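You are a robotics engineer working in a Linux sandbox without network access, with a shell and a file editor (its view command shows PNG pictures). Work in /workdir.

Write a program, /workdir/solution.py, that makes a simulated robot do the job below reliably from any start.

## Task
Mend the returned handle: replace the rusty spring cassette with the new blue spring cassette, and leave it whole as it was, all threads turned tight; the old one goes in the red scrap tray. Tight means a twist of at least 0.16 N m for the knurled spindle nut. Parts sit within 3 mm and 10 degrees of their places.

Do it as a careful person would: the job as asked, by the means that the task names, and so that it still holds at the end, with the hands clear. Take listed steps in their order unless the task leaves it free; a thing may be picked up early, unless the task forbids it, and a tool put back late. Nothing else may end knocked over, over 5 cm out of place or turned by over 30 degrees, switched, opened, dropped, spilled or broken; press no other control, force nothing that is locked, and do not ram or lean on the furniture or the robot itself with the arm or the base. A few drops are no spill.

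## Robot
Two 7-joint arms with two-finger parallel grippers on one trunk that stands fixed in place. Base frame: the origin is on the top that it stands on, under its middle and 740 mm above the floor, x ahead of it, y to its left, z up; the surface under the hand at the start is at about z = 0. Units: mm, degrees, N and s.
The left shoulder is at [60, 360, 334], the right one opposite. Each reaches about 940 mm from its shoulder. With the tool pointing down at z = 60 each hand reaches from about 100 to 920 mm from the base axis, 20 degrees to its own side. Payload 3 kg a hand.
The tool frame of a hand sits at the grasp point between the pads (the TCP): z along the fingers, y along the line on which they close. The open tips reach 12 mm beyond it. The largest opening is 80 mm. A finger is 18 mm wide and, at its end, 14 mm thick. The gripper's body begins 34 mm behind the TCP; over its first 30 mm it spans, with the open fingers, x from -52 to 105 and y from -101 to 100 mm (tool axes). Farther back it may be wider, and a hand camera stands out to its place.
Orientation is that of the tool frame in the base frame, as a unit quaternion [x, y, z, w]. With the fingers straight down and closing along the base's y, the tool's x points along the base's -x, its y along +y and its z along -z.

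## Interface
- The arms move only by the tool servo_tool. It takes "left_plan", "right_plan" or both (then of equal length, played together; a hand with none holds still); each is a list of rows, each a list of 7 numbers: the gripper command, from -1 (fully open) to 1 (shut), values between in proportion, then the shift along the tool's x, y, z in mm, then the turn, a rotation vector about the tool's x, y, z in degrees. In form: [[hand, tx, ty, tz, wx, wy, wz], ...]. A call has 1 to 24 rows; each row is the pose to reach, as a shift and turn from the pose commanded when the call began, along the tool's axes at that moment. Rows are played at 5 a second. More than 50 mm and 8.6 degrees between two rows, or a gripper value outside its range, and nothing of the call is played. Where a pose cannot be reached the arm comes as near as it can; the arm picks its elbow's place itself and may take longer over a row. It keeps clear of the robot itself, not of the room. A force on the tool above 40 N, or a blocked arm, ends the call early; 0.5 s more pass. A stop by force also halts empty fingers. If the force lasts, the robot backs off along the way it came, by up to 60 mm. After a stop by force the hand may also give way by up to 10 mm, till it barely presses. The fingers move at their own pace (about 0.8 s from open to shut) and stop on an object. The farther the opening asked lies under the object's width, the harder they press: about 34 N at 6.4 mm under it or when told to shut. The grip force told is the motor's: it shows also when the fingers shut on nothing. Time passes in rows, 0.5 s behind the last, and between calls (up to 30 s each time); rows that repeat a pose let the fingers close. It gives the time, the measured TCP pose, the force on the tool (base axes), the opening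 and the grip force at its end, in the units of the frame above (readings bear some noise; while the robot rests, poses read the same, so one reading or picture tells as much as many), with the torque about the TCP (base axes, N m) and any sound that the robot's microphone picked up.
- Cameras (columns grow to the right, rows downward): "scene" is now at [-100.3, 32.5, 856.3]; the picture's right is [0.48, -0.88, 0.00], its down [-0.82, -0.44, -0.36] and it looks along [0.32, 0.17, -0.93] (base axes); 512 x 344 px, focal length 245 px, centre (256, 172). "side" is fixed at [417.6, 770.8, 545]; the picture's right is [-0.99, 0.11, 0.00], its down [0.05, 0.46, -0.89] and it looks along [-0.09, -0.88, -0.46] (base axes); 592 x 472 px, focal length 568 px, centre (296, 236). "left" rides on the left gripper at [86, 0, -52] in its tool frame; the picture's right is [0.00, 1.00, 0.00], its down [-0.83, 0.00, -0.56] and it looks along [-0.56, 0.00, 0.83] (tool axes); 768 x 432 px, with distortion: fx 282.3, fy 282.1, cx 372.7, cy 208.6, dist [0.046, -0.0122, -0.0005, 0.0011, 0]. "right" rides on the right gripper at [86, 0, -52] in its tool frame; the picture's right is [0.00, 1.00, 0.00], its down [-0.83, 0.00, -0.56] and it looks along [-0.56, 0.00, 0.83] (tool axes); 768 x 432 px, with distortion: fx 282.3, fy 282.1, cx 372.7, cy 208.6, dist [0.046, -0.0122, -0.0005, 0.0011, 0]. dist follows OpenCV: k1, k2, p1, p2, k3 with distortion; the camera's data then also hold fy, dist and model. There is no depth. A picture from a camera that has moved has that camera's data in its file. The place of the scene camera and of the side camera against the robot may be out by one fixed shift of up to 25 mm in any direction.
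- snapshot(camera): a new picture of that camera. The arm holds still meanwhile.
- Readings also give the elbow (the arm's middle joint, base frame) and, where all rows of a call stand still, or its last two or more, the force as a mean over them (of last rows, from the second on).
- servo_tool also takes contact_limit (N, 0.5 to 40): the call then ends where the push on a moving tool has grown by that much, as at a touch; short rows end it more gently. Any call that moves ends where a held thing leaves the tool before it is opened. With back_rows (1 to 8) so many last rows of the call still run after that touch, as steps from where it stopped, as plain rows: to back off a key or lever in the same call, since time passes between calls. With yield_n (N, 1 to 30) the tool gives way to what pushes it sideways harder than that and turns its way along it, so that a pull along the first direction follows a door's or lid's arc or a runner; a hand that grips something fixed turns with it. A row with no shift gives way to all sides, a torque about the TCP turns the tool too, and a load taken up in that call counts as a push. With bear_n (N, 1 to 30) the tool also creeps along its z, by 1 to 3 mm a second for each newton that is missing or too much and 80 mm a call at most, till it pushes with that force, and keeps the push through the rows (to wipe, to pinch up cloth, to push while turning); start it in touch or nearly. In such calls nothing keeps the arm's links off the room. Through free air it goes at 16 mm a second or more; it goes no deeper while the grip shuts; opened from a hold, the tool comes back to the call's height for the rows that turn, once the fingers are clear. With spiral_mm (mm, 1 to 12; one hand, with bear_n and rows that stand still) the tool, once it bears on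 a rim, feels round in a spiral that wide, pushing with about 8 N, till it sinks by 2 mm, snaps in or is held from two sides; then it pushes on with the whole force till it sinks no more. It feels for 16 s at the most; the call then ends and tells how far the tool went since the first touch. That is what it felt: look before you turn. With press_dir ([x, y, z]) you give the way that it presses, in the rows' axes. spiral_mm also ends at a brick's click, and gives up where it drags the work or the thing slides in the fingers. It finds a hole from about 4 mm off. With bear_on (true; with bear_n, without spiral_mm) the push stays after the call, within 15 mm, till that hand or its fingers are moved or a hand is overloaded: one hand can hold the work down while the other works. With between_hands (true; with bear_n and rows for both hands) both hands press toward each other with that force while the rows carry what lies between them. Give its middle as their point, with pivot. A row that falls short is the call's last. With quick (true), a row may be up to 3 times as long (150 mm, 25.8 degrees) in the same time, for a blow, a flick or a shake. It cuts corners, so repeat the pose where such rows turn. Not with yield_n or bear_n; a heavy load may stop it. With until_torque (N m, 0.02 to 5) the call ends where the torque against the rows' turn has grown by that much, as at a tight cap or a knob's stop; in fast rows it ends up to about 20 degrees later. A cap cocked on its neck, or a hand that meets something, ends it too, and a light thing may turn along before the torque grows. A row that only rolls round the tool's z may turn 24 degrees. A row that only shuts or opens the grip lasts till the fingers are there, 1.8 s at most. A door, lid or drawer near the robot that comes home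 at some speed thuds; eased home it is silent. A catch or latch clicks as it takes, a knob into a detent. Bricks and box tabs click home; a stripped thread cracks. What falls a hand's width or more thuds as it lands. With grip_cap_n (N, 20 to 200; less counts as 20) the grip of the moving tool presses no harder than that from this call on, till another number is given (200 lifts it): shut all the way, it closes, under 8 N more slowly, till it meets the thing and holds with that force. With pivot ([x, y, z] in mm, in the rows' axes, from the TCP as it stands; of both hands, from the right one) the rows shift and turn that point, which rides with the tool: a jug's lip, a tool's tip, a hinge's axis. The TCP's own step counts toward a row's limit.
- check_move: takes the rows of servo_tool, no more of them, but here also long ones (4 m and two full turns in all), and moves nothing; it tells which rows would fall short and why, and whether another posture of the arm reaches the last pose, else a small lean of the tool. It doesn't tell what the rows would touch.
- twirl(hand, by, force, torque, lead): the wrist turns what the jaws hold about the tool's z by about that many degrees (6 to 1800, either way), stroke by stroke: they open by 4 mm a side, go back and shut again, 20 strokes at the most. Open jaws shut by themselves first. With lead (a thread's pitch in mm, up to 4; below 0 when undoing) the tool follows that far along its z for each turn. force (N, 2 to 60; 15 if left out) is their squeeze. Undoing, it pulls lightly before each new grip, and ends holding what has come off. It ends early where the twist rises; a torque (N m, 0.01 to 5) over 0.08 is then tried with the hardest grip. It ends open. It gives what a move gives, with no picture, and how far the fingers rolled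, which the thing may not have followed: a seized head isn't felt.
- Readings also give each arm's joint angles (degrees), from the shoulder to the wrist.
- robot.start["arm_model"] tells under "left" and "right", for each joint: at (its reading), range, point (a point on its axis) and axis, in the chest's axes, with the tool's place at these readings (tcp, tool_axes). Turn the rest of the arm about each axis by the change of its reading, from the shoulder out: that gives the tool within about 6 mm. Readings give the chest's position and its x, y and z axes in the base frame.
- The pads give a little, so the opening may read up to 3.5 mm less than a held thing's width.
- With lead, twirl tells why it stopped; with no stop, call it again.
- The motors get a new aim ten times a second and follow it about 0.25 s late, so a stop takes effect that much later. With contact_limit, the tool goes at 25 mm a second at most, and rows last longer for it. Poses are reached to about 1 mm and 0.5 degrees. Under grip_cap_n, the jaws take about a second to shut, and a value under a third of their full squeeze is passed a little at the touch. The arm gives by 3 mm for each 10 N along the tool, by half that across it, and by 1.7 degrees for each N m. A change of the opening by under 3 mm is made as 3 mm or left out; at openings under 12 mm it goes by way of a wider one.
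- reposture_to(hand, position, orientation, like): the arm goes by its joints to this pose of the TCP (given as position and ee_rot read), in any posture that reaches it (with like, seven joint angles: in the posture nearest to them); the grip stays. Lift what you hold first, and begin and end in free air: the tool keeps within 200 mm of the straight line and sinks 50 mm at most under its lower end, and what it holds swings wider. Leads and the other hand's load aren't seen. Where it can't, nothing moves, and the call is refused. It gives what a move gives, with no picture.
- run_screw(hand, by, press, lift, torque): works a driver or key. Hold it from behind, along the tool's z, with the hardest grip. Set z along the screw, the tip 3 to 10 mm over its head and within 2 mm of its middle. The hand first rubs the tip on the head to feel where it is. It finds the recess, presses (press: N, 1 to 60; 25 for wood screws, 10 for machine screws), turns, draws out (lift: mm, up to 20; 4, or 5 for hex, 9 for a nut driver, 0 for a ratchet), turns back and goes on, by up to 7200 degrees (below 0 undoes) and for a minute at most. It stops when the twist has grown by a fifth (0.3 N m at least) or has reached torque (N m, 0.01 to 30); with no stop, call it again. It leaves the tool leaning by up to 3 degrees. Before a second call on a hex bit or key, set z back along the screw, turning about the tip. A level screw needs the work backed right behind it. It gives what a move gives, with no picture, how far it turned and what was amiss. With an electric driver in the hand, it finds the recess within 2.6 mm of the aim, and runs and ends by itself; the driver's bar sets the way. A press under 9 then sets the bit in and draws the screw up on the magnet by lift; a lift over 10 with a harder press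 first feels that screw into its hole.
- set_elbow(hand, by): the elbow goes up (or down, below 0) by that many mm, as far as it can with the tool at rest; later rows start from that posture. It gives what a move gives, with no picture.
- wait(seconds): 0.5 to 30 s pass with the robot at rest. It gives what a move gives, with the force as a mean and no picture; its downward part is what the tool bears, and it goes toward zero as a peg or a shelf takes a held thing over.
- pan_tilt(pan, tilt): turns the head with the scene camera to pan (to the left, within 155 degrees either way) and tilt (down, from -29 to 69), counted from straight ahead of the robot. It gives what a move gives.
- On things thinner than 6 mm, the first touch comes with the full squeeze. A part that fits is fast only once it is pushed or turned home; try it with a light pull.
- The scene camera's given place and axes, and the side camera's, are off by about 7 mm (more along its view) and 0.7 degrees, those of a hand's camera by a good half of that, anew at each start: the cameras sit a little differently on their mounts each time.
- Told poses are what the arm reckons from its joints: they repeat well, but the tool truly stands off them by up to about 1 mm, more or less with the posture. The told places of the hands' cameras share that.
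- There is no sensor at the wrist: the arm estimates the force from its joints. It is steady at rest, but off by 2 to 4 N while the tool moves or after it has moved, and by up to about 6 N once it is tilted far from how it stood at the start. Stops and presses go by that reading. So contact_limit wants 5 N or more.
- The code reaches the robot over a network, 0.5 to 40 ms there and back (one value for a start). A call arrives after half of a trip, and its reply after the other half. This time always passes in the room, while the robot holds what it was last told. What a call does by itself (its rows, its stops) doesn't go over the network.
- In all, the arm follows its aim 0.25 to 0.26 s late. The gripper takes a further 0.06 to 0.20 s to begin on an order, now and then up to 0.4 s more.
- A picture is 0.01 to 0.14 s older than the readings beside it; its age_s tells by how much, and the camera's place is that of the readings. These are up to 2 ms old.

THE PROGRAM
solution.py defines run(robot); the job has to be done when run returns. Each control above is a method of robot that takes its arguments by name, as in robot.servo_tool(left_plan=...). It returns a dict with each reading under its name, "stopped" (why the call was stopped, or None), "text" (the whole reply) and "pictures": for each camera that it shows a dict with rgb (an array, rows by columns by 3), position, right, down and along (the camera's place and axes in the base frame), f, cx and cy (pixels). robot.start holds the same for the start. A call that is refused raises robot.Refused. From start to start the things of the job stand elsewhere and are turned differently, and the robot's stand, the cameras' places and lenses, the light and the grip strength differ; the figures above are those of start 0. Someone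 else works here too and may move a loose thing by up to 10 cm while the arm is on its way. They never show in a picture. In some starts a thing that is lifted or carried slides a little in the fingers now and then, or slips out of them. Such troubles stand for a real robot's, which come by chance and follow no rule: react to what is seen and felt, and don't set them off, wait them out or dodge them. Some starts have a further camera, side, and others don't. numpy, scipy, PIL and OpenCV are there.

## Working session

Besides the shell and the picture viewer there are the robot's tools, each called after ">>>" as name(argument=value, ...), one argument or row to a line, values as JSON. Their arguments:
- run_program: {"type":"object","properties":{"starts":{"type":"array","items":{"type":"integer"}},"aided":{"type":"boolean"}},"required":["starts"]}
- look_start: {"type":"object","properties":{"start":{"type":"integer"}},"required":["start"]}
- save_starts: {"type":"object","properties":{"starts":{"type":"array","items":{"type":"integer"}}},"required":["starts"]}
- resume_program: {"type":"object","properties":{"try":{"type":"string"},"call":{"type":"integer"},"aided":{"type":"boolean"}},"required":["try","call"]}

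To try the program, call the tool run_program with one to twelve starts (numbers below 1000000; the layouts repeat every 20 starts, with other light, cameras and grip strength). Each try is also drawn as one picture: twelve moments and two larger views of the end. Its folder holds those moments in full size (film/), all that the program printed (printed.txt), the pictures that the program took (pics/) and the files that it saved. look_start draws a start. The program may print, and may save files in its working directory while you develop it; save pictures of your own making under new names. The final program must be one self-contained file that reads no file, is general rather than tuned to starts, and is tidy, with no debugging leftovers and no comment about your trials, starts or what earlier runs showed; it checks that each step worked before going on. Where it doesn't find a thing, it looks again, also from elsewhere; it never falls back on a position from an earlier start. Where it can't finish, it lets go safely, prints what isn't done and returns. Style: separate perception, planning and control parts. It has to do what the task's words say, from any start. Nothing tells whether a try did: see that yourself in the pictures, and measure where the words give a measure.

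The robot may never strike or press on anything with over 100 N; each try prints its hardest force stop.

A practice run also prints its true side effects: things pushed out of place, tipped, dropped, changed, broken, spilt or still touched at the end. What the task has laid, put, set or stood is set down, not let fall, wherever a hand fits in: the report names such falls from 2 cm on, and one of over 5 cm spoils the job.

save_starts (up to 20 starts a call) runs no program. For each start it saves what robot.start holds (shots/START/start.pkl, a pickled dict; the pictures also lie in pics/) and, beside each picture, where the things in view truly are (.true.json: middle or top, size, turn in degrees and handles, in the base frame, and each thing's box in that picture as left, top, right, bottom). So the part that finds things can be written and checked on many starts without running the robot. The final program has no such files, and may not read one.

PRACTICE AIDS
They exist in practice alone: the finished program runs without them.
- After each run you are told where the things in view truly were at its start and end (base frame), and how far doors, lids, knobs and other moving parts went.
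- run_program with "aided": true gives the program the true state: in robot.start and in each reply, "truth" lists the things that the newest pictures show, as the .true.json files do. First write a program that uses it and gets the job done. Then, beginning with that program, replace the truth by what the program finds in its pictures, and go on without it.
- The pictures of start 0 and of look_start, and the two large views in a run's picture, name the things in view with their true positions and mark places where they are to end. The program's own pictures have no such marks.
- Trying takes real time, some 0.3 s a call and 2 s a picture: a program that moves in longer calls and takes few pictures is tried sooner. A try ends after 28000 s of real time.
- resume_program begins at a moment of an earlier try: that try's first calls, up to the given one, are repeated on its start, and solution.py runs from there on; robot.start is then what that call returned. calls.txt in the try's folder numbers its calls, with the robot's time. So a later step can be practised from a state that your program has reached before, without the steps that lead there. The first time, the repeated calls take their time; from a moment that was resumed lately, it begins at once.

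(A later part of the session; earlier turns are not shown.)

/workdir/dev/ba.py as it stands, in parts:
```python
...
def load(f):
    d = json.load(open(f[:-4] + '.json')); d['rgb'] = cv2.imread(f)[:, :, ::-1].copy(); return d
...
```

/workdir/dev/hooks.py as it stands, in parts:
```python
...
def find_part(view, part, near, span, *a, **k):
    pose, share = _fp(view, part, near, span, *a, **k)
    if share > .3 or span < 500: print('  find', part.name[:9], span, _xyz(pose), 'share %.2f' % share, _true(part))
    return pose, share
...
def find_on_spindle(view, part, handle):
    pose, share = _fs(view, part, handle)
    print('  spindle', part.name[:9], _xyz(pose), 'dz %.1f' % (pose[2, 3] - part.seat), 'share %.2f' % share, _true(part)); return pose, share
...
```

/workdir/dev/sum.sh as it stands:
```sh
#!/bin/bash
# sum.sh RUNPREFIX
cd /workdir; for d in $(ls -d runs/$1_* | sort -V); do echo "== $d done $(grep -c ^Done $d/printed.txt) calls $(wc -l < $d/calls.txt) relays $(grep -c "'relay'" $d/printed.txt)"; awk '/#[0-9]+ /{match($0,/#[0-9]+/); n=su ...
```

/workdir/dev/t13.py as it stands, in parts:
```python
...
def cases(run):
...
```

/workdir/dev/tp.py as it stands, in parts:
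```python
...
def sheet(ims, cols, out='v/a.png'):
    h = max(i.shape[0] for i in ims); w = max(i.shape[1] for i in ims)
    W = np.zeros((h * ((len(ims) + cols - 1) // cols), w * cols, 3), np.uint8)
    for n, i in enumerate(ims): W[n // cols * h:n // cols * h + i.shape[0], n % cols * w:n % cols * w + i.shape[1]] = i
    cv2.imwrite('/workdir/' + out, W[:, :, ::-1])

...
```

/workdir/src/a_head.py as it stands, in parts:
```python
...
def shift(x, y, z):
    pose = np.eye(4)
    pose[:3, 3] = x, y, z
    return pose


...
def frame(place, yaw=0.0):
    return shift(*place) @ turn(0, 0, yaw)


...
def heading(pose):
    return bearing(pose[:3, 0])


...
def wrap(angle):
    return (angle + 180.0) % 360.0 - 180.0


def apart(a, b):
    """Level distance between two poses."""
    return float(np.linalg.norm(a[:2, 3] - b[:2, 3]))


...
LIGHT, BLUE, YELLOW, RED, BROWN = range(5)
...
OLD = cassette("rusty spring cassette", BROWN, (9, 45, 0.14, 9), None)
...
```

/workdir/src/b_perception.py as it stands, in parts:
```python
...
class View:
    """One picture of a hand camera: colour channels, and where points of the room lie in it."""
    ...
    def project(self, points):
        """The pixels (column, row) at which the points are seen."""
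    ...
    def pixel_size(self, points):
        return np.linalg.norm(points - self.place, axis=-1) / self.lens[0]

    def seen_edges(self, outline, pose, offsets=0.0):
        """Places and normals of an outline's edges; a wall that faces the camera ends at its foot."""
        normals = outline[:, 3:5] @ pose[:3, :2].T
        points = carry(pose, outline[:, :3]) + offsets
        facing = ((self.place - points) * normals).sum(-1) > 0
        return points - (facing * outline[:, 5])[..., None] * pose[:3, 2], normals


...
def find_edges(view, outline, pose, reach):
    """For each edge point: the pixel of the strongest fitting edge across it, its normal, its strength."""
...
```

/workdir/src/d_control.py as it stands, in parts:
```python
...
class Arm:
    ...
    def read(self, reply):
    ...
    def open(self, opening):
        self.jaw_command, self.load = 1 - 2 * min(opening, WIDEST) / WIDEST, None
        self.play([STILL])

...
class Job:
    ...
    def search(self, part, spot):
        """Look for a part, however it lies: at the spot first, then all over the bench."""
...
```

```bash
cd /workdir && dev/sum.sh 038 20 2>&1 | cut -c1-200; grep -h -A1 "until_" runs/038_*/printed.txt | cut -c1-150 | grep -v "^--"
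```

```text
== runs/038_start80 done 9 calls 727 relays 11
   #42 The dust cup: it has slipped out of the fingers.
   #188 The rusty: it has slipped out of the fingers.
   #311 The spindle nut: it has slipped out of the fingers.
   #315    #315 look left {'knur': ([270.0, -64.0, 6.0], 38.0, 180)}
   #317    #317 look left {'knur': ([270.0, -64.0, 6.0], 38.0, 180)}
   #319    #319 look left {'knur': ([270.0, -64.0, 6.0], 38.0, 180)}
   #325    #325 look left {'knur': ([270.0, -64.0, 6.0], 38.0, 180)}
   #327    #327 look left {'knur': ([270.0, -64.0, 6.0], 38.0, 180)}
   #330    #330 look left {'knur': ([270.0, -64.0, 6.0], 38.0, 180)}
   #333    #333 look left {'knur': ([270.0, -64.0, 6.0], 38.0, 180)}
   #336    #336 look left {'knur': ([270.0, -64.0, 6.0], 38.0, 180)}
   #338    #338 look left {'knur': ([270.0, -64.0, 6.0], 38.0, 180)}
   #342    #342 look left {'knur': ([270.0, -64.0, 6.0], 38.0, 180)}
   #346 The spindle nut: the jaws did not close on it.
   #350    #350 look left {'knur': ([290.0, -131.0, 6.0], 32.0, 180)}
   #352    #352 look left {'knur': ([290.0, -131.0, 6.0], 32.0, 180)}
   #355    #355 look left {'knur': ([290.0, -131.0, 6.0], 32.0, 180)}
   #358    #358 look left {'knur': ([290.0, -131.0, 6.0], 32.0, 180)}
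   #361    #361 look left {'knur': ([290.0, -131.0, 6.0], 32.0, 180)}
   #363    #363 look left {'knur': ([290.0, -131.0, 6.0], 32.0, 180)}
== runs/038_start83 done 9 calls 230 relays 2
   #140 The spindle nut: it is not seen where it should be.
== runs/038_start90 done 9 calls 624 relays 2
   #113 The rusty: it is not seen where it should be.
   #198 The rusty: the tray has been moved.
   #300 The rusty: it is not seen where it should be.
   #391 The rusty: it is not seen where it should be.
   #414 The rusty: it is not seen where it should be.
   #674 1567s l servo6 until_=0.25 (199.8 -70.5 115.7 y-108.8 t0.1) f[1,-3,1] op24.5/40 row3 the torque grew by the amount asked 
   #675 1568s l servo1  (199.8 -70.4 115.6 y-108.8 t0.1) f[1,0,1] op35.5/0 T0.23  
   #678 1572s l servo6 until_=0.25 (200.2 -69.5 115.6 y-111.8 t0.2) f[0,-1,2] op24.5/40 row3 the torque grew by the amount asked 
   #679 1573s l servo3  (200.6 -69.5 115.8 y-135.8 t0.3) f[1,0,0] op24.5/40 T0.21  
   #198 724s l servo6 until_=0.25 (300.3 -70.1 116.2 y-110.5 t0.2) f[0,-2,0] op24.5/42 row4 the torque grew by the amount asked 
   #199 726s l servo1  (300.3 -70.1 116.2 y-110.5 t0.2) f[0,-1,0] op35.4/0  
   #202 729s l servo6 until_=0.25 (300.3 -70.1 115.8 y-89.5 t0.1) f[-1,-1,1] op24.8/43 row2 the torque grew by the amount asked 
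   #203 730s l servo3  (300.5 -69.8 115.9 y-112.8 t0.2) f[-2,0,2] op24.5/42 T0.25  
   #593 1306s l servo6 until_=0.25 (200.1 -20.2 115.4 y-87.6 t0.1) f[0,-1,1] op25.1/38 T-0.14 row2 the torque grew by the amount asked 
   #594 1307s l servo1  (200.0 -20.2 115.3 y-87.6 t0.2) f[0,-1,1] op35.9/0  
   #597 1310s l servo6 until_=0.25 (200.0 -20.2 115.3 y-89.4 t0.1) f[0,-1,0] op25.1/38 row2 the torque grew by the amount asked 
   #598 1311s l servo3  (199.9 -20.1 115.3 y-112.4 t0.1) f[0,-2,0] op24.7/38 T0.42  
```

```bash
cd /workdir && for d in runs/03[4568]_*; do echo -n "$d "; grep "spindle spindle n" $d/printed.txt | sed -n '1p;$p' | grep -o "TRUE.*" | tr '\n' ' '; grep -h -A1 "until_" $d/printed.txt | tail -1 | grep -o "op.*"; done; cat dev/x1.py
```

```text
runs/034_start21 TRUE [300.0, -20.0, 108.0] y-90.0 t0 TRUE [300.0, -20.0, 108.0] y174.0 t0 op24.6/39  
runs/034_start22 TRUE [250.0, -20.0, 108.0] y-90.0 t0 TRUE [250.0, -20.0, 108.0] y178.0 t0 op24.7/29  
runs/034_start23 TRUE [300.0, -70.0, 108.0] y-90.0 t0 TRUE [300.0, -70.0, 108.0] y-153.0 t0 op24.6/36  
runs/034_start24 TRUE [300.0, -20.0, 108.0] y-90.0 t0 TRUE [300.0, -20.0, 108.0] y179.0 t0 op24.8/30  
runs/034_start27 TRUE [300.0, -20.0, 108.0] y-90.0 t0 TRUE [300.0, -20.0, 108.0] y-175.0 t0 op24.4/35  
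runs/034_start28 TRUE [250.0, -70.0, 108.0] y-90.0 t0 TRUE [250.0, -70.0, 108.0] y-139.0 t0 op24.6/38  
runs/034_start31 TRUE [300.0, -20.0, 108.0] y-90.0 t0 TRUE [300.0, -20.0, 108.0] y-177.0 t0 op24.8/38  
runs/034_start33 TRUE [300.0, -120.0, 108.0] y-90.0 t0 TRUE [300.0, -120.0, 108.0] y-180.0 t0 op25.2/39  
runs/034_start36 runs/034_start39 TRUE [300.0, 30.0, 108.0] y-90.0 t0 TRUE [300.0, 30.0, 108.0] y160.0 t0 op24.6/41  
runs/035_start40 TRUE [200.0, -70.0, 108.0] y-90.0 t0 TRUE [200.0, -70.0, 108.0] y172.0 t0 op24.9/39  
runs/035_start45 TRUE [250.0, 80.0, 108.0] y-90.0 t0 TRUE [250.0, 80.0, 108.0] y173.0 t0 op24.8/36  
runs/035_start46 TRUE [300.0, -20.0, 108.0] y-90.0 t0 TRUE [300.0, -20.0, 108.0] y-90.0 t0 runs/035_start49 TRUE [300.0, -20.0, 108.0] y-90.0 t0 TRUE [300.0, -20.0, 108.0] y174.0 t0 op24.6/35  
runs/035_start50 TRUE [200.0, -20.0, 108.0] y-90.0 t0 TRUE [200.0, -20.0, 108.0] y-7.0 t0 op24.4/42  
runs/035_start52 TRUE [300.0, -20.0, 108.0] y-90.0 t0 TRUE [300.0, -20.0, 108.0] y-168.0 t0 op25.0/32  
runs/035_start54 runs/035_start55 TRUE [250.0, 30.0, 108.0] y-90.0 t0 TRUE [250.0, 30.0, 108.0] y-174.0 t0 op25.2/41  
runs/035_start56 TRUE [300.0, 80.0, 108.0] y-90.0 t0 TRUE [300.0, 80.0, 108.0] y160.0 t0 op24.5/38  
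runs/035_start57 TRUE [250.0, -20.0, 108.0] y-90.0 t0 TRUE [250.0, -20.0, 108.0] y-166.0 t0 op24.6/37  
runs/035_start58 TRUE [250.0, -170.0, 108.0] y-90.0 t0 TRUE [250.0, -170.0, 108.0] y-166.0 t0 op24.6/40  
runs/035_start76 TRUE [300.0, 80.0, 108.0] y-90.0 t0 TRUE [300.0, 80.0, 108.0] y153.0 t0 op24.9/33  
runs/036_start46 TRUE [300.0, -20.0, 108.0] y-90.0 t0 TRUE [300.0, -20.0, 108.0] y173.0 t0 op24.6/32  
runs/036_start54 TRUE [250.0, 30.0, 108.0] y-90.0 t0 TRUE [250.0, 30.0, 108.0] y159.0 t0 op24.7/40  
runs/036_start60 TRUE [200.0, -70.0, 108.0] y-90.0 t0 TRUE [200.0, -70.0, 108.0] y173.0 t0 op24.7/43  
runs/036_start62 TRUE [250.0, -20.0, 108.0] y-90.0 t0 TRUE [250.0, -20.0, 108.0] y-177.0 t0 op25.0/41  
runs/036_start65 TRUE [250.0, 80.0, 108.0] y-90.0 t0 TRUE [250.0, 80.0, 108.0] y176.0 t0 op24.6/40  
runs/036_start66 TRUE [300.0, -20.0, 108.0] y-90.0 t0 TRUE [300.0, -20.0, 108.0] y172.0 t0 op24.7/38  
runs/036_start72 TRUE [300.0, -20.0, 108.0] y-90.0 t0 TRUE [300.0, -20.0, 108.0] y100.0 t0 op24.8/37  
runs/036_start74 TRUE [250.0, 30.0, 108.0] y-90.0 t0 TRUE [250.0, 30.0, 108.0] y-163.0 t0 op24.4/39  
runs/036_start75 TRUE [250.0, 30.0, 108.0] y-90.0 t0 TRUE [250.0, 30.0, 108.0] y-177.0 t0 op24.8/35  
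runs/036_start77 TRUE [250.0, -20.0, 108.0] y-90.0 t0 TRUE [250.0, -20.0, 108.0] y-170.0 t0 op24.6/40  
runs/036_start78 TRUE [250.0, -170.0, 108.0] y-90.0 t0 TRUE [250.0, -170.0, 108.0] y-171.0 t0 op24.8/43  
runs/036_start79 TRUE [300.0, 30.0, 108.0] y-90.0 t0 TRUE [300.0, 30.0, 108.0] y177.0 t0 op24.8/37  
runs/038_start80 TRUE [200.0, -70.0, 108.0] y-90.0 t0 TRUE [200.0, -70.0, 108.0] y-94.0 t0 op24.5/40 T0.21  
runs/038_start83 TRUE [300.0, -70.0, 108.0] y-90.0 t0 TRUE [300.0, -70.0, 108.0] y145.0 t0 op24.5/42 T0.25  
runs/038_start90 TRUE [200.0, -20.0, 108.0] y-90.0 t0 TRUE [200.0, -20.0, 108.0] y177.0 t0 op24.7/38 T0.42  

def run(robot):
    arm = Arm(robot, 'left')
    def nut():
        rep = robot.snapshot(camera='left'); t = [t for t in rep['truth'] if 'nut' in t['name']][0]; return t['yaw']
    upright = tool_pose((299.9, -19.9, 115.8), heading(arm.pose) + 180)
    for grip, rate in ((0, 8), (0, 4), (1, 8), (1, 4)):
        for tq in ((0.12, 0.16, 0.2, 0.25) if not grip else (0.2, 0.25, 0.3, 0.4, 0.5)):
            res = []
            for i in range(4):
                arm.open(NUT.opening - 10)
                arm.reach(upright @ turn(0, 0, -20 + 4 * i))
                if grip: arm.shut()
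                y0 = heading(arm.pose)
                done = arm.play([turn(0, 0, a) for a in np.arange(rate, 41, rate)], until_torque=tq)
                res.append('--' if done else '%.0f' % wrap(y0 - heading(arm.pose)))
            print('grip', grip, 'rate', rate, 'tq', tq, res, nut() if grip else '')
```

```bash
cd /workdir && grep -E "rusty|Done|find_tray" runs/038_start90/printed.txt | cut -c1-190 | head -120
```

```text
  find_tray (193.9 249.7 0.0 y0.1 t0.0)
Done: find the handle, the tray and the new cassette
Done: take off the dust cup
Done: take off the nut
Done: take off the stop cam
  leg rusty spr ('left', '(200.0 -22.8 98.0 y-90.6 t20.0)', 'aside 0', 'relay', 'cost 9.5') 8.3s
  spindle rusty spr (200.0 -19.7 80.0 y-91.9 t0.0) dz 0.0 share 0.72 TRUE [200.0, -23.0, 87.0] y-90.0 t0
  find rusty spr 12 (300.4 240.8 0.0 y-29.3 t0.0) share 0.68 TRUE [303.0, 239.0, 7.0] y-28.0 t0
  leg rusty spr ('right', '(300.4 240.8 15.5 y-29.3 t0.0)', 'aside 0', 'direct', 'cost 0.8') 4.3s
  find rusty spr 12 (303.0 240.1 0.0 y-32.2 t0.0) share 0.40 TRUE [303.0, 239.0, 7.0] y-28.0 t0
  find rusty spr 120 (303.0 240.1 0.0 y-32.2 t0.0) share 0.40 TRUE [303.0, 239.0, 7.0] y-28.0 t0
The rusty spring cassette: it is not seen where it should be. Trying again.
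  spindle rusty spr (200.0 -19.7 80.0 y69.4 t0.0) dz 0.0 share 0.00 TRUE [303.0, 239.0, 7.0] y-28.0 t0
  spindle rusty spr (200.0 -19.7 80.0 y89.4 t0.0) dz 0.0 share 0.00 TRUE [303.0, 239.0, 7.0] y-28.0 t0
  fallen rusty spr 2 0.76 (301 239 7) t0 b0 | 0.76 (301 239 7) t0 b0 | 0.76 (301 239 7) t0 b0 TRUE [303.0, 239.0, 7.0] y-28.0 t0
  INSPECT rusty spr 3 0.73 (301 240 7) t0 b0 | 0.73 (301 240 7) t0 b0 TRUE [303.0, 239.0, 7.0] y-28.0 t0
  find rusty spr 3 (300.3 240.0 0.0 y-28.5 t0.0) share 0.62 TRUE [303.0, 239.0, 7.0] y-28.0 t0
  find rusty spr 3 (299.1 239.5 0.0 y-28.6 t0.0) share 0.50 TRUE [303.0, 239.0, 7.0] y-28.0 t0
  find rusty spr 3 (300.8 242.0 0.0 y-33.4 t0.0) share 0.45 TRUE [303.0, 239.0, 7.0] y-28.0 t0
  fallen rusty spr 1 0.79 (302 241 13) t21 b43 | 0.78 (302 241 10) t11 b74 | 0.54 (304 237 19) t90 b96 TRUE [303.0, 239.0, 7.0] y-28.0 t0
  fallen rusty spr 1 0.53 (302 229 19) t90 b57 | 0.51 (305 229 19) t90 b-93 | 0.44 (300 228 19) t90 b42 TRUE [303.0, 239.0, 7.0] y-28.0 t0
  fallen rusty spr 1 0.80 (294 235 19) t90 b32 | 0.75 (301 237 7) t0 b0 | 0.44 (289 237 19) t90 b157 TRUE [303.0, 239.0, 7.0] y-28.0 t0
  INSPECT rusty spr 3 0.75 (302 240 7) t0 b0 | 0.75 (302 240 7) t0 b0 TRUE [303.0, 239.0, 7.0] y-28.0 t0
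  find rusty spr 3 (301.8 239.4 0.0 y-27.4 t0.0) share 0.70 TRUE [303.0, 239.0, 7.0] y-28.0 t0
  find rusty spr 3 (303.4 240.0 0.0 y-34.9 t0.0) share 0.44 TRUE [303.0, 239.0, 7.0] y-28.0 t0
  find rusty spr 3 (300.9 242.1 0.0 y-33.3 t0.0) share 0.46 TRUE [303.0, 239.0, 7.0] y-28.0 t0
  fallen rusty spr 1 0.29 (145 730 18) t45 b103 TRUE [303.0, 239.0, 7.0] y-28.0 t0
  fallen rusty spr 1 0.15 (231 198 23) t90 b44 | 0.09 (238 204 11) t0 b0 TRUE [303.0, 239.0, 7.0] y-28.0 t0
  fallen rusty spr 1  TRUE [303.0, 239.0, 7.0] y-28.0 t0
  fallen rusty spr 1  
  fallen rusty spr 1  
  fallen rusty spr 1  
  leg rusty spr ('right', '(301.5 240.0 15.5 y165.0 t0.0)', 'aside 0', 'direct', 'cost 0.8') 4.0s
  find_tray (189.0 261.2 0.0 y-0.7 t0.0)
The rusty spring cassette: the tray has been moved. Trying again.
  spindle rusty spr (200.0 -19.7 80.0 y-0.6 t0.0) dz 0.0 share 0.00 TRUE [337.0, 320.0, 7.0] y-163.0 t0
  spindle rusty spr (200.0 -19.7 80.0 y-0.6 t0.0) dz 0.0 share 0.00 TRUE [337.0, 320.0, 7.0] y-163.0 t0
  fallen rusty spr 2 0.74 (340 320 7) t0 b0 | 0.74 (340 320 7) t0 b0 | 0.74 (340 320 7) t0 b0 TRUE [337.0, 320.0, 7.0] y-163.0 t0
  INSPECT rusty spr 3 0.77 (340 321 7) t0 b0 | 0.77 (340 321 7) t0 b0 TRUE [337.0, 320.0, 7.0] y-163.0 t0
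  find rusty spr 3 (340.1 320.0 0.0 y-164.5 t0.0) share 0.68 TRUE [337.0, 320.0, 7.0] y-163.0 t0
  find rusty spr 3 (338.4 321.2 0.0 y-158.4 t0.0) share 0.39 TRUE [337.0, 320.0, 7.0] y-163.0 t0
  find rusty spr 3 (341.2 322.6 0.0 y-162.2 t0.0) share 0.48 TRUE [337.0, 320.0, 7.0] y-163.0 t0
  fallen rusty spr 1 0.81 (341 321 7) t0 b0 | 0.81 (341 321 7) t0 b0 | 0.81 (341 321 7) t0 b0 TRUE [337.0, 320.0, 7.0] y-163.0 t0
  fallen rusty spr 1 0.77 (338 329 19) t90 b87 | 0.73 (338 323 7) t0 b0 | 0.42 (344 328 19) t90 b158 TRUE [337.0, 320.0, 7.0] y-163.0 t0
  INSPECT rusty spr 3 0.76 (340 321 7) t1 b168 | 0.75 (340 321 7) t2 b-139 TRUE [337.0, 320.0, 7.0] y-163.0 t0
  find rusty spr 3 (340.3 320.1 0.0 y-165.1 t0.0) share 0.60 TRUE [337.0, 320.0, 7.0] y-163.0 t0
  find rusty spr 3 (339.5 318.2 0.0 y-171.7 t0.0) share 0.43 TRUE [337.0, 320.0, 7.0] y-163.0 t0
  find rusty spr 3 (341.6 319.9 0.0 y-165.5 t0.0) share 0.49 TRUE [337.0, 320.0, 7.0] y-163.0 t0
  fallen rusty spr 1 0.12 (236 228 23) t90 b136 | 0.08 (254 292 7) t0 b0 | 0.06 (205 256 11) t0 b0 
  fallen rusty spr 1  
  fallen rusty spr 1 0.15 (208 188 19) t90 b103 | 0.07 (212 197 11) t0 b0 
  fallen rusty spr 1  
  fallen rusty spr 1  
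  fallen rusty spr 1  
  fallen rusty spr 1  
  leg rusty spr ('right', '(340.2 320.8 15.5 y0.0 t0.0)', 'aside 0', 'direct', 'cost 1.7') 3.1s
  find_tray (189.1 261.9 0.0 y-0.7 t0.0)
  find rusty spr 12 (203.7 261.3 4.0 y16.4 t0.0) share 0.48 TRUE [205.0, 262.0, 11.0] y16.0 t0
  find rusty spr 120 (203.0 261.1 4.0 y179.3 t0.0) share 0.00 TRUE [205.0, 262.0, 11.0] y16.0 t0
The rusty spring cassette: it is not seen where it should be. Trying again.
  spindle rusty spr (200.0 -19.7 80.0 y-0.6 t0.0) dz 0.0 share 0.00 TRUE [205.0, 262.0, 11.0] y16.0 t0
  spindle rusty spr (200.0 -19.7 80.0 y-129.7 t0.0) dz 0.0 share 0.09 TRUE [205.0, 262.0, 11.0] y16.0 t0
  fallen rusty spr 2 0.69 (203 261 11) t0 b0 | 0.68 (203 261 11) t0 b0 | 0.18 (233 276 23) t90 b131 TRUE [205.0, 262.0, 11.0] y16.0 t0
  INSPECT rusty spr 3 0.73 (203 261 11) t0 b0 | 0.29 (211 255 23) t90 b145 TRUE [205.0, 262.0, 11.0] y16.0 t0
  find rusty spr 3 (202.8 260.8 4.0 y13.7 t0.0) share 0.78 TRUE [205.0, 262.0, 11.0] y16.0 t0
  find rusty spr 3 (203.2 261.3 4.0 y16.1 t0.0) share 0.50 TRUE [205.0, 262.0, 11.0] y16.0 t0
  find rusty spr 3 (202.8 261.8 4.0 y13.7 t0.0) share 0.63 TRUE [205.0, 262.0, 11.0] y16.0 t0
  fallen rusty spr 1 0.75 (204 260 11) t0 b0 | 0.75 (204 260 11) t0 b0 | 0.75 (204 260 11) t0 b0 TRUE [205.0, 262.0, 11.0] y16.0 t0
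  fallen rusty spr 1 0.77 (203 263 11) t0 b0 | 0.77 (203 263 11) t0 b0 | 0.25 (235 285 23) t90 b137 TRUE [205.0, 262.0, 11.0] y16.0 t0
  fallen rusty spr 1 0.86 (211 255 23) t90 b135 | 0.74 (205 263 11) t0 b0 | 0.74 (205 263 11) t0 b0 TRUE [205.0, 262.0, 11.0] y16.0 t0
  INSPECT rusty spr 3 0.63 (203 261 11) t0 b0 | 0.63 (203 261 11) t0 b0 TRUE [205.0, 262.0, 11.0] y16.0 t0
  find rusty spr 3 (202.4 260.6 4.0 y15.0 t0.0) share 0.78 TRUE [205.0, 262.0, 11.0] y16.0 t0
  find rusty spr 3 (203.5 261.8 4.0 y16.5 t0.0) share 0.48 TRUE [205.0, 262.0, 11.0] y16.0 t0
  find rusty spr 3 (203.1 262.2 4.0 y14.1 t0.0) share 0.65 TRUE [205.0, 262.0, 11.0] y16.0 t0
  fallen rusty spr 1 0.13 (205 199 23) t90 b68 
  fallen rusty spr 1  
  fallen rusty spr 1  
  fallen rusty spr 1  
  fallen rusty spr 1  
  fallen rusty spr 1  
  leg rusty spr ('right', '(204.4 260.8 20.9 y178.7 t10.0)', 'aside 0', 'direct', 'cost 1.3') 2.4s
  find rusty spr 12 (202.2 261.8 4.0 y14.4 t0.0) share 0.46 TRUE [205.0, 262.0, 11.0] y16.0 t0
  find rusty spr 120 (202.2 261.8 4.0 y14.4 t0.0) share 0.46 TRUE [205.0, 262.0, 11.0] y16.0 t0
The rusty spring cassette: it is not seen where it should be. Trying again.
  spindle rusty spr (200.0 -19.7 80.0 y-0.6 t0.0) dz 0.0 share 0.00 TRUE [205.0, 262.0, 11.0] y16.0 t0
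  spindle rusty spr (200.0 -19.7 80.0 y-87.2 t0.0) dz 0.0 share 0.12 TRUE [205.0, 262.0, 11.0] y16.0 t0
  fallen rusty spr 2 0.69 (203 262 11) t0 b0 | 0.69 (203 262 11) t0 b0 | 0.69 (203 262 11) t0 b0 TRUE [205.0, 262.0, 11.0] y16.0 t0
  INSPECT rusty spr 3 0.64 (203 261 11) t0 b0 | 0.64 (203 261 11) t0 b0 TRUE [205.0, 262.0, 11.0] y16.0 t0
  find rusty spr 3 (202.5 261.1 4.0 y14.5 t0.0) share 0.77 TRUE [205.0, 262.0, 11.0] y16.0 t0
  find rusty spr 3 (203.4 261.1 4.0 y15.5 t0.0) share 0.55 TRUE [205.0, 262.0, 11.0] y16.0 t0
  find rusty spr 3 (203.1 262.2 4.0 y13.7 t0.0) share 0.70 TRUE [205.0, 262.0, 11.0] y16.0 t0
  leg rusty spr ('right', '(204.0 261.1 20.9 y179.5 t10.0)', 'aside 0', 'direct', 'cost 1.3') 2.3s
  find rusty spr 12 (201.7 261.4 4.0 y19.5 t0.0) share 0.48 TRUE [205.0, 262.0, 11.0] y16.0 t0
  find rusty spr 120 (201.7 261.4 4.0 y19.5 t0.0) share 0.48 TRUE [205.0, 262.0, 11.0] y16.0 t0
The rusty spring cassette: it is not seen where it should be. Trying again.
  spindle rusty spr (200.0 -19.7 80.0 y-0.6 t0.0) dz 0.0 share 0.00 TRUE [205.0, 262.0, 11.0] y16.0 t0
  spindle rusty spr (200.0 -19.7 80.0 y-87.9 t0.0) dz 0.0 share 0.10 TRUE [205.0, 262.0, 11.0] y16.0 t0
  fallen rusty spr 2 0.68 (203 262 11) t0 b0 | 0.40 (202 260 23) t90 b57 | 0.20 (212 267 11) t0 b0 TRUE [205.0, 262.0, 11.0] y16.0 t0
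  INSPECT rusty spr 3 0.71 (203 261 14) t10 b-121 | 0.71 (204 261 14) t11 b-114 TRUE [205.0, 262.0, 11.0] y16.0 t0
  fallen rusty spr 1 0.69 (205 260 11) t0 b0 | 0.69 (205 260 11) t0 b0 | 0.69 (205 260 11) t0 b0 TRUE [205.0, 262.0, 11.0] y16.0 t0
  fallen rusty spr 1 0.77 (204 263 11) t0 b0 | 0.77 (204 263 11) t0 b0 | 0.21 (237 268 23) t90 b-60 TRUE [205.0, 262.0, 11.0] y16.0 t0
  fallen rusty spr 1 0.87 (213 254 23) t90 b133 | 0.76 (206 261 11) t0 b0 | 0.76 (206 262 11) t0 b0 TRUE [205.0, 262.0, 11.0] y16.0 t0
  INSPECT rusty spr 3 0.71 (204 262 12) t4 b-19 | 0.71 (204 262 12) t4 b-19 TRUE [205.0, 262.0, 11.0] y16.0 t0
  find rusty spr 3 (203.5 261.7 4.0 y12.8 t0.0) share 0.73 TRUE [205.0, 262.0, 11.0] y16.0 t0
  find rusty spr 3 (202.7 262.3 4.0 y13.8 t0.0) share 0.63 TRUE [205.0, 262.0, 11.0] y16.0 t0
  find rusty spr 3 (201.9 261.2 4.0 y20.4 t0.0) share 0.45 TRUE [205.0, 262.0, 11.0] y16.0 t0
  fallen rusty spr 1 0.15 (207 190 19) t90 b105 | 0.06 (210 202 11) t0 b0 
  fallen rusty spr 1 0.25 (146 732 19) t49 b96 
  fallen rusty spr 1  
  fallen rusty spr 1  
  fallen rusty spr 1  
  fallen rusty spr 1  
  leg rusty spr ('right', '(205.0 261.1 24.0 y180.0 t10.0)', 'aside 0', 'direct', 'cost 1.2') 2.6s
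  find_tray (180.1 261.6 0.0 y-0.7 t0.0)
  find rusty spr 12 (188.0 262.9 4.0 y-12.6 t0.0) share 0.63 TRUE [191.0, 262.0, 11.0] y-14.0 t0
  find_tray (188.7 261.4 0.0 y-0.7 t0.0)
Done: put the rusty cassette in the scrap tray
Done: fit the blue cassette
Done: fit the stop cam
Done: fit the nut and turn it tight
```

```bash
cd /workdir && cat dev/crop.py dev/tp.py | head -60; grep -B1 -E "find rusty spr 12 " runs/038_start90/printed.txt | grep look; ls runs/038_start90/pics | head -5
```

```text
# crop.py cols k half run:call:x,y,z ... -> v/a.png
import sys; sys.path.insert(0,'/workdir/dev')
exec(open('/workdir/dev/tp.py').read()); from pic import files
cols,k,half=int(sys.argv[1]),float(sys.argv[2]),int(sys.argv[3]); ims=[]
for a in sys.argv[4:]:
    run,calls,p=a.split(':'); p=np.array([float(x) for x in p.split(',')])
    for c in calls.split(','):
        d=load(files(run)[int(c)]); v=View(d,np.zeros(6)); u=np.clip(v.project(p[None])[0],0,[767,431]).astype(int)
        im=cv2.copyMakeBorder(d['rgb'],200,200,200,200,0)[u[1]+200-half:u[1]+200+half,u[0]+200-half:u[0]+200+half]
        im=cv2.resize(im,None,fx=k,fy=k,interpolation=cv2.INTER_CUBIC); cv2.putText(im,'%s:%s d%.0f'%(run[4:],c,np.linalg.norm(v.place-p)),(3,12),0,.4,(255,255,0),1); ims.append(im)
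sheet(ims,cols)
import sys, json, glob, time
exec(open('/workdir/src/a_head.py').read() + open('/workdir/src/b_perception.py').read() + open('/workdir/src/c_planning.py').read())
np.set_printoptions(suppress=True, linewidth=200, precision=2)
def load(f):
    d = json.load(open(f[:-4] + '.json')); d['rgb'] = cv2.imread(f)[:, :, ::-1].copy(); return d
def xyz(p): return None if p is None else np.r_[p[:3, 3], heading(p)].round(2)
def overlay(view, outline, pose, k=4, half=70):
    pts = view.project(view.seen_edges(outline, pose)[0]); c = pts.mean(0).astype(int)
    im = np.clip(255 * (view.rgb / 1.3) ** .7, 0, 255).astype(np.uint8)
    im = cv2.copyMakeBorder(im, 400, 400, 400, 400, 0); c = np.clip(c, -200, 900)
    im = cv2.resize(im[c[1] + 400 - half:c[1] + 400 + half, c[0] + 400 - half:c[0] + 400 + half], None, fx=k, fy=k, interpolation=cv2.INTER_CUBIC)
    for p in pts: cv2.circle(im, tuple(((p - c + half + .5) * k - .5).round().astype(int).tolist()), 1, (0, 255, 0), -1)
    return im
def sheet(ims, cols, out='v/a.png'):
    h = max(i.shape[0] for i in ims); w = max(i.shape[1] for i in ims)
    W = np.zeros((h * ((len(ims) + cols - 1) // cols), w * cols, 3), np.uint8)
    for n, i in enumerate(ims): W[n // cols * h:n // cols * h + i.shape[0], n % cols * w:n % cols * w + i.shape[1]] = i
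    cv2.imwrite('/workdir/' + out, W[:, :, ::-1])

import pickle
def chains_of(start):
    chest = shift(*start['chest position']); chest[:3, :3] = np.array(start['chest axes']).T
    return {s: Chain(start['arm_model'][s], chest) for s in ('left', 'right')}
   #88 look left 
   #113 look right 
   #300 look right 
   #391 look right 
   #414 look right 
   #513 look right 
000_left.json
000_left.png
000_right.json
000_right.png
000_scene.json
```

```bash
cd /workdir && python3 dev/crop.py 3 3 65 038_start90:88,113:300,240,7 038_start90:300,391,414:203,261,11 038_start90:513:188,262,11
```

```text
(no output)
```

View /workdir/v/a.png

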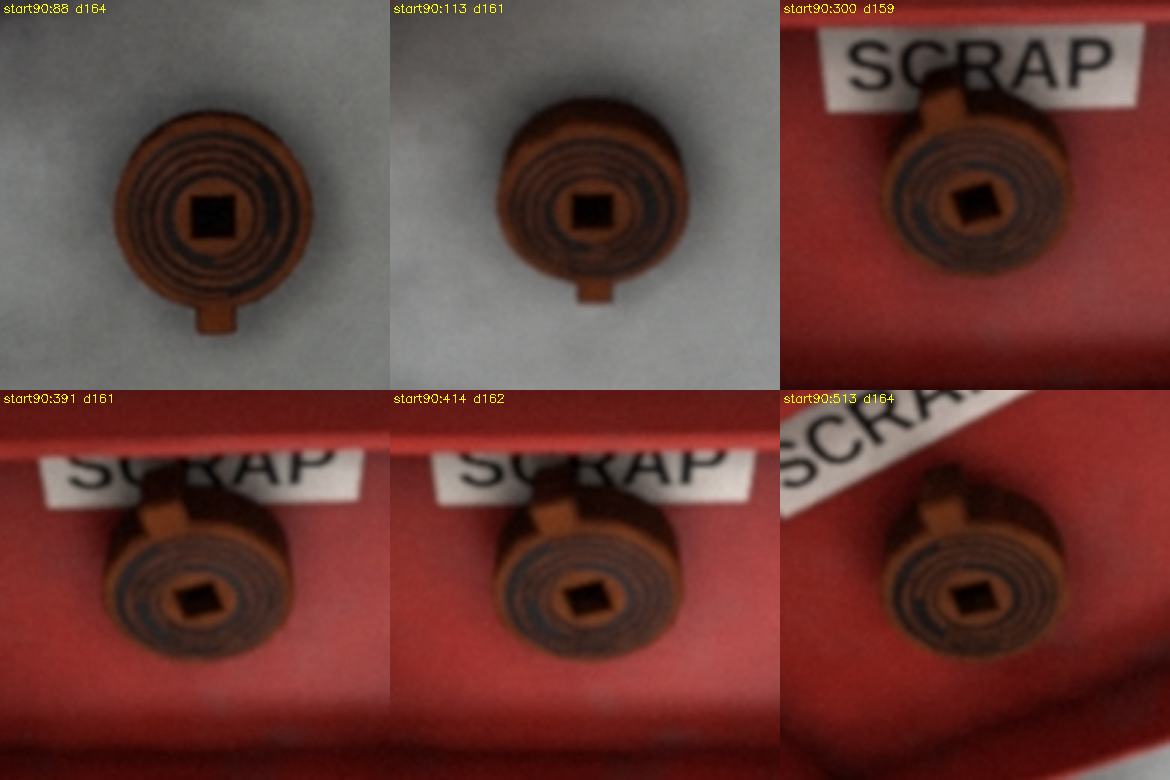

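```bash
cd /workdir && cat dev/pic.py | head -20; cat dev/t27.py | head -40; ls runs | wc -l; du -sh runs; df -h . | tail -1
```

```text
# pic.py cols scale run:call ... -> v/a.png ; call = hook number
import sys, glob, re, cv2, numpy as np
def files(run):
    looks=[int(m.group(1)) for m in re.finditer(r'#(\d+) look', open(f'/workdir/runs/{run}/printed.txt').read())]
    pics=sorted((f for f in glob.glob(f'/workdir/runs/{run}/pics/*.png') if not re.search(r'/000_',f)), key=lambda f:int(f.split('/')[-1].split('_')[0]))
    return dict(zip(looks,pics))
if __name__=='__main__':
    cols,scale=int(sys.argv[1]),float(sys.argv[2]); ims=[]
    for a in sys.argv[3:]:
        run,calls=a.split(':')
        for c in calls.split(','):
            im=cv2.resize(cv2.imread(files(run)[int(c)]),None,fx=scale,fy=scale,interpolation=cv2.INTER_AREA)
            cv2.putText(im,run+':'+c,(4,14),0,.45,(0,255,255),1); ims.append(im)
    h,w=ims[0].shape[:2]; W=np.zeros((h*((len(ims)+cols-1)//cols),w*cols,3),np.uint8)
    for n,i in enumerate(ims): W[n//cols*h:n//cols*h+h,n%cols*w:n%cols*w+w]=i
    cv2.imwrite('/workdir/v/a.png',W)
import sys; sys.path.insert(0,'/workdir/dev')
exec(open('/workdir/dev/t13.py').read().split("if __name__")[0])
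rows={}
for run in sorted(r.split('/')[-1] for a in sys.argv[1:] for r in glob.glob('/workdir/runs/'+a+'*')):
    seen=0
    for run,n,kind,part,pose,share,true,f,me,handle in cases(run):
        m=re.search(r'TRUE \[(\S+), (\S+), (\S+)\]',true)
        if kind!='spindle' or share<0.4 or not m or part is not NUT: continue
        t=np.array(m.groups(),float); ok=np.linalg.norm(t[:2]-pose[:2,3])<3
        if not ok:
            seen+=1
            if seen>8: continue
        v=View(load(f),me)
        pts=carry(pose,ring(8,0,0,0,12)[:,:3]); px=v.project(pts)
        y=v.sample(px,YELLOW)/(v.sample(px,LIGHT)**2+0.1)
        print(run[4:],n,int(ok),'%.2f'%share,'%.2f'%np.median(y),'%.2f'%likely(v,part,pts).mean(),end=' | ')
131
2.2G	runs
/dev/vda        252G  3.7G   78G   5% /
```

```bash
cd /workdir && cat dev/t13.py | head -40
```

```text
# compare nominal finder old/new + telltale strengths on all hover pictures of the given runs
import sys, re; sys.path.insert(0,'/workdir/dev')
exec(open('/workdir/dev/tp.py').read()); from pic import files
PARTS={p.name[:9]:p for p in (NEW,OLD,CAM,NUT,CUP)}
def cases(run):
    F=files(run); me={'left':np.zeros(6),'right':np.zeros(6)}; n=side=None; handle=None
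    for l in open(f'/workdir/runs/{run}/printed.txt'):
        m=re.search(r'#(\d+) look (\w+)',l)
        if m: n,side=int(m[1]),m[2]
        m=re.search(r'calibrate \d \[(.*?)\].*-> \((\S+) (\S+) \S+ y(\S+)',l)
        if m:
            me[side]=np.array(m[1].split(),float)
            if handle is None: handle=frame((float(m[2]),float(m[3]),0),float(m[4]))
        m=re.search(r'  (find|spindle) (.{8,9}?) (12 )?\((\S+) (\S+) (\S+) y(\S+) t\S+\).* share (\S+) ?(.*)',l)
        if m and (m[1]=='spindle' or m[3]) and m[2] in PARTS and n in F:
            yield run,n,m[1],PARTS[m[2]],frame(tuple(map(float,m.group(4,5,6))),float(m[7])),float(m[8]),m[9],F[n],me[side],handle
if __name__=='__main__':
  for run in sorted(r.split('/')[-1] for a in sys.argv[1:] for r in glob.glob('/workdir/runs/'+a+'*')):
    for run,n,kind,part,pose,share,true,f,me,handle in cases(run):
        v=View(load(f),me); out=''
        if part in (NEW,OLD,NUT):
            p2,s2=find_part(v,part,pose,12) if kind=='find' else find_on_spindle(v,part,handle)
            out='d %s dyaw %.1f share %.2f->%.2f'%((p2-pose)[:3,3].round(1),wrap(heading(p2)-heading(pose)),share,s2); pose=p2
        if part.telltale and kind=='find':
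            r,c,s,u=part.telltale
            st=find_edges(v,ring(r,part.height,c,s,15,skip=135),frame(pose[:3,3],bearing(pose[:3,3]-v.place)),2.5)[2]
            out+=' tell %.3f'%np.median(st)
        if out: print(part.name[:5],kind[:4],run[4:],n,'z%.0f'%pose[2,3],out,true.split()[-1:] )
```

```bash
cd /workdir && cat > dev/t32.py <<'E'
# rusty finder with darkness mixed into the channel
exec(open('/workdir/dev/t13.py').read().split("if __name__")[0])
KS=[float(k) for k in sys.argv[1].split(',')]; rows=[]
for run in sorted(r.split('/')[-1] for a in sys.argv[2:] for r in glob.glob('/workdir/runs/'+a+'*')):
    for run,n,kind,part,pose,share,true,f,me,handle in cases(run):
        m=re.search(r'TRUE \[(\S+), (\S+), (\S+)\] y(\S+) t(\S+)',true)
        if part is not OLD or not m: continue
        t=np.array(m.groups(),float); T=frame((t[0],t[1],pose[2,3]),t[3])@shift(-2.5,0,0)
        there=apart(T,pose)<8 and t[4]<2
        v=View(load(f),me); base=v.channels[...,BROWN].copy(); res=[]
        for k in KS:
            v.channels[...,BROWN]=base-k*v.channels[...,LIGHT]
            p2,s2=find_part(v,part,pose,12) if kind=='find' else find_on_spindle(v,part,handle)
            res.append((s2,apart(p2,T),abs(wrap(heading(p2)-t[3]))))
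        rows.append((('spindle' if kind!='find' else 'tray' if pose[2,3]>2 else 'bench')+('' if there else ' absent'),run,n,np.array(res)))
for g in sorted(set(r[0] for r in rows)):
    R=np.array([r[3] for r in rows if r[0]==g]); print(g,len(R))
    for i,k in enumerate(KS): print('   k',k,'share',np.percentile(R[:,i,0],[0,10,50,100]),'err',np.percentile(R[:,i,1],[50,90,100]),'yaw',np.percentile(R[:,i,2],[50,90,100]))
E
time python3 dev/t32.py 0,0.3,0.6,1.0 034 035 036 038
```

```text
bench 19
   k 0.0 share [0.39 0.5  0.61 0.93] err [1.03 2.08 2.19] yaw [0.73 2.21 4.18]
   k 0.3 share [0.46 0.53 0.66 0.96] err [0.87 1.68 1.91] yaw [0.43 1.4  4.48]
   k 0.6 share [0.52 0.55 0.7  0.96] err [1.08 1.57 1.8 ] yaw [0.48 1.23 4.78]
   k 1.0 share [0.44 0.55 0.71 0.91] err [1.02 1.7  1.87] yaw [0.66 1.23 5.38]
spindle 54
   k 0.0 share [0.52 0.63 0.78 0.9 ] err [0.79 1.45 1.56] yaw [2.25 3.51 5.6 ]
   k 0.3 share [0.62 0.68 0.79 0.95] err [0.79 1.45 1.56] yaw [2.52 3.66 4.33]
   k 0.6 share [0.6  0.64 0.78 0.91] err [0.79 1.45 1.56] yaw [  3.31   7.82 119.34]
   k 1.0 share [0.51 0.59 0.76 0.94] err [0.79 1.45 1.56] yaw [  6.21 106.69 130.15]
spindle absent 30
   k 0.0 share [0.   0.   0.06 0.17] err [278.48 367.6  422.37] yaw [104.23 162.4  169.69]
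   k 0.3 share [0.   0.   0.07 0.24] err [278.48 367.6  422.37] yaw [102.76 170.02 178.  ]
   k 0.6 share [0.   0.   0.12 0.3 ] err [278.48 367.6  422.37] yaw [107.03 169.87 178.  ]
   k 1.0 share [0.   0.   0.13 0.29] err [278.48 367.6  422.37] yaw [107.34 162.4  177.  ]
tray 38
   k 0.0 share [0.46 0.6  0.77 0.9 ] err [0.91 1.51 1.98] yaw [1.64 3.03 3.38]
   k 0.3 share [0.46 0.58 0.74 0.91] err [0.91 1.55 2.05] yaw [1.88 3.77 4.95]
   k 0.6 share [0.41 0.57 0.7  0.78] err [0.86 1.53 2.07] yaw [ 2.06  5.22 51.45]
   k 1.0 share [0.38 0.51 0.64 0.78] err [0.91 1.51 9.11] yaw [  2.61  32.93 108.08]
real	1m23.355s
user	1m22.935s
sys	0m0.340s
```

```bash
cd /workdir && cat > dev/t33.py <<'E'
exec(open('/workdir/dev/t13.py').read().split("if __name__")[0])
ims=[]
for run,n,kind,part,pose,share,true,f,me,handle in cases('038_start90'):
    if part is not OLD or n not in (113,300): continue
    v=View(load(f),me); base=v.channels[...,BROWN].copy()
    for name,ch in (('k0',base),('k.3',base-.3*v.channels[...,LIGHT]),('dark',-v.channels[...,LIGHT].copy())):
        v.channels[...,BROWN]=ch
        p2,s2=find_part(v,part,pose,12)
        pts=v.project(v.seen_edges(part.outline,p2)[0]); px,across,st=find_edges(v,part.outline,p2,3)
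        miss=((px-pts)*across).sum(1); c=pts.mean(0).astype(int); k=4; h=48
        g=ch[c[1]-h:c[1]+h,c[0]-h:c[0]+h]; g=cv2.resize(np.clip((g-g.min())/(np.ptp(g))*255,0,255).astype(np.uint8),None,fx=k,fy=k,interpolation=cv2.INTER_CUBIC); im=np.dstack([g]*3)
        for p,m,s in zip(pts,miss,st): cv2.circle(im,tuple(((p-c+h+.5)*k-.5).round().astype(int).tolist()),2,(0,255,0) if abs(m)<1 and s>.04 else (255,0,0) if s>.04 else (0,128,255),-1)
        cv2.putText(im,'%s %.2f'%(name,s2),(3,14),0,.5,(255,255,0),1); ims.append(im)
        print(n,name,miss[:48:3].round(1))
sheet(ims,3)
E
python3 dev/t33.py
```

```text
113 k0 [ 0.   2.7 -2.7 -2.7 -2.2 -2.6 -1.6 -0.7 -0.5 -0.3 -0.5  0.3  0.6 -0.7 -2.  -2.6]
113 k.3 [-2.8 -2.5 -1.3 -0.9  0.1 -0.3 -0.1  0.3 -0.   0.2 -1.  -1.2 -1.4 -2.2  0.  -3.1]
113 dark [ 0.  -1.6 -1.3 -1.1 -0.4 -0.3 -0.8 -0.9 -0.9 -0.9 -0.6 -0.8 -0.5 -0.5 -0.7 -1.2]
300 k0 [-0.6 -2.6 -1.4 -0.6 -0.2 -0.1  0.2 -0.2  0.  -0.5 -0.2 -0.3 -1.  -1.1 -2.8 -1.3]
300 k.3 [ 1.4 -2.1 -0.7 -1.  -1.4 -1.8 -1.8 -1.8 -1.8 -1.6 -0.9 -0.2  0.1 -1.1 -0.6  0.3]
300 dark [ 0.   0.  -0.9  1.4 -2.  -0.7  0.1  0.5  2.   0.5 -0.2 -1.2  1.3  0.7  0.1  0. ]
```

View /workdir/v/a.png

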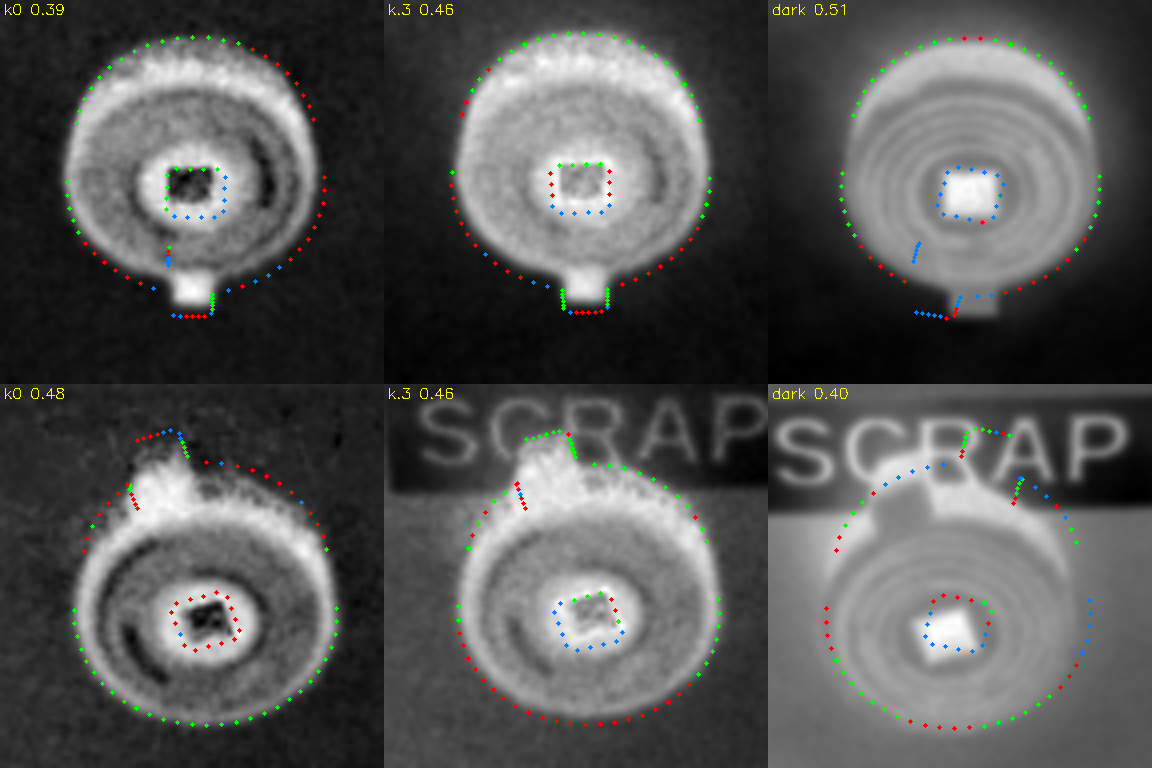

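```bash
cd /workdir && grep calibrate runs/038_start90/printed.txt; cat > dev/t34.py <<'E'
# size bias of ring fits
exec(open('/workdir/dev/t13.py').read().split("if __name__")[0])
rows={}
for run in sorted(r.split('/')[-1] for a in sys.argv[1:] for r in glob.glob('/workdir/runs/'+a+'*')):
    for run,n,kind,part,pose,share,true,f,me,handle in cases(run):
        m=re.search(r'TRUE \[(\S+), (\S+), (\S+)\] y(\S+) t(\S+)',true)
        if not m: continue
        t=np.array(m.groups(),float)
        if np.linalg.norm(t[:2]-pose[:2,3])>7 or t[4]>2: continue
        v=View(load(f),me); pts=v.project(v.seen_edges(part.rings,pose)[0]); px,across,st=find_edges(v,part.rings,pose,3)
        miss=((px-pts)*across).sum(1)[st>.04]*v.pixel_size(pose[:3,3])
        rows.setdefault((part.name,kind,round(pose[2,3])),[]).append((np.median(miss),share))
for k,r in sorted(rows.items()):
    r=np.array(r); print(k,len(r),'bias mm',np.percentile(r[:,0],[0,10,50,90,100]),'share',np.percentile(r[:,1],[0,5,50]))
E
python3 dev/t34.py 034 035 036 038
```

```text
  calibrate 5 [-2.72 -1.47 -0.9   0.17  0.19  0.4 ] (201.3 -21.9 0.0 y-0.6 t0.0) -> (200.2 -19.5 0.0 y-0.6 t0.0) share 0.85
  calibrate 5 [ 0.56  3.09 -7.16  0.39 -0.23  0.45] (200.0 -19.7 0.0 y-0.6 t0.0) -> (200.0 -20.2 0.0 y-0.6 t0.0) share 0.78
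('blue spring cassette', 'find', 0) 123 bias mm [-0.28 -0.17 -0.1   0.02  0.19] share [0.78 0.88 0.93]
('blue spring cassette', 'spindle', 80) 34 bias mm [-0.28 -0.23 -0.04  0.03  0.14] share [0.77 0.79 0.84]
('dust cup', 'find', 0) 79 bias mm [-0.41 -0.24 -0.16 -0.07 -0.04] share [0.57 0.65 0.71]
('dust cup', 'spindle', 80) 81 bias mm [-0.94 -0.5  -0.12  0.15  0.89] share [0.21 0.54 0.69]
('rusty spring cassette', 'find', 0) 19 bias mm [-0.75 -0.61 -0.48 -0.25 -0.21] share [0.4  0.49 0.61]
('rusty spring cassette', 'find', 4) 38 bias mm [-0.67 -0.2  -0.02  0.13  0.16] share [0.46 0.48 0.77]
('rusty spring cassette', 'spindle', 80) 54 bias mm [-1.63 -0.57 -0.3   0.11  0.28] share [0.55 0.61 0.78]
('spindle nut', 'find', 0) 8 bias mm [-0.19 -0.18 -0.13 -0.11 -0.1 ] share [0.54 0.55 0.85]
('spindle nut', 'find', 80) 70 bias mm [-0.4  -0.26 -0.17 -0.07  0.  ] share [0.48 0.54 0.71]
('spindle nut', 'spindle', 102) 69 bias mm [-0.56 -0.32 -0.16  0.    0.4 ] share [0.71 0.75 0.86]
('stop cam', 'find', 0) 2 bias mm [-0.11 -0.11 -0.1  -0.1  -0.1 ] share [0.76 0.76 0.78]
('stop cam', 'find', 80) 71 bias mm [-0.24 -0.14 -0.08 -0.02  0.06] share [0.65 0.69 0.81]
('stop cam', 'spindle', 93) 72 bias mm [-0.74 -0.35  0.09  0.44  0.61] share [0.57 0.58 0.65]
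```

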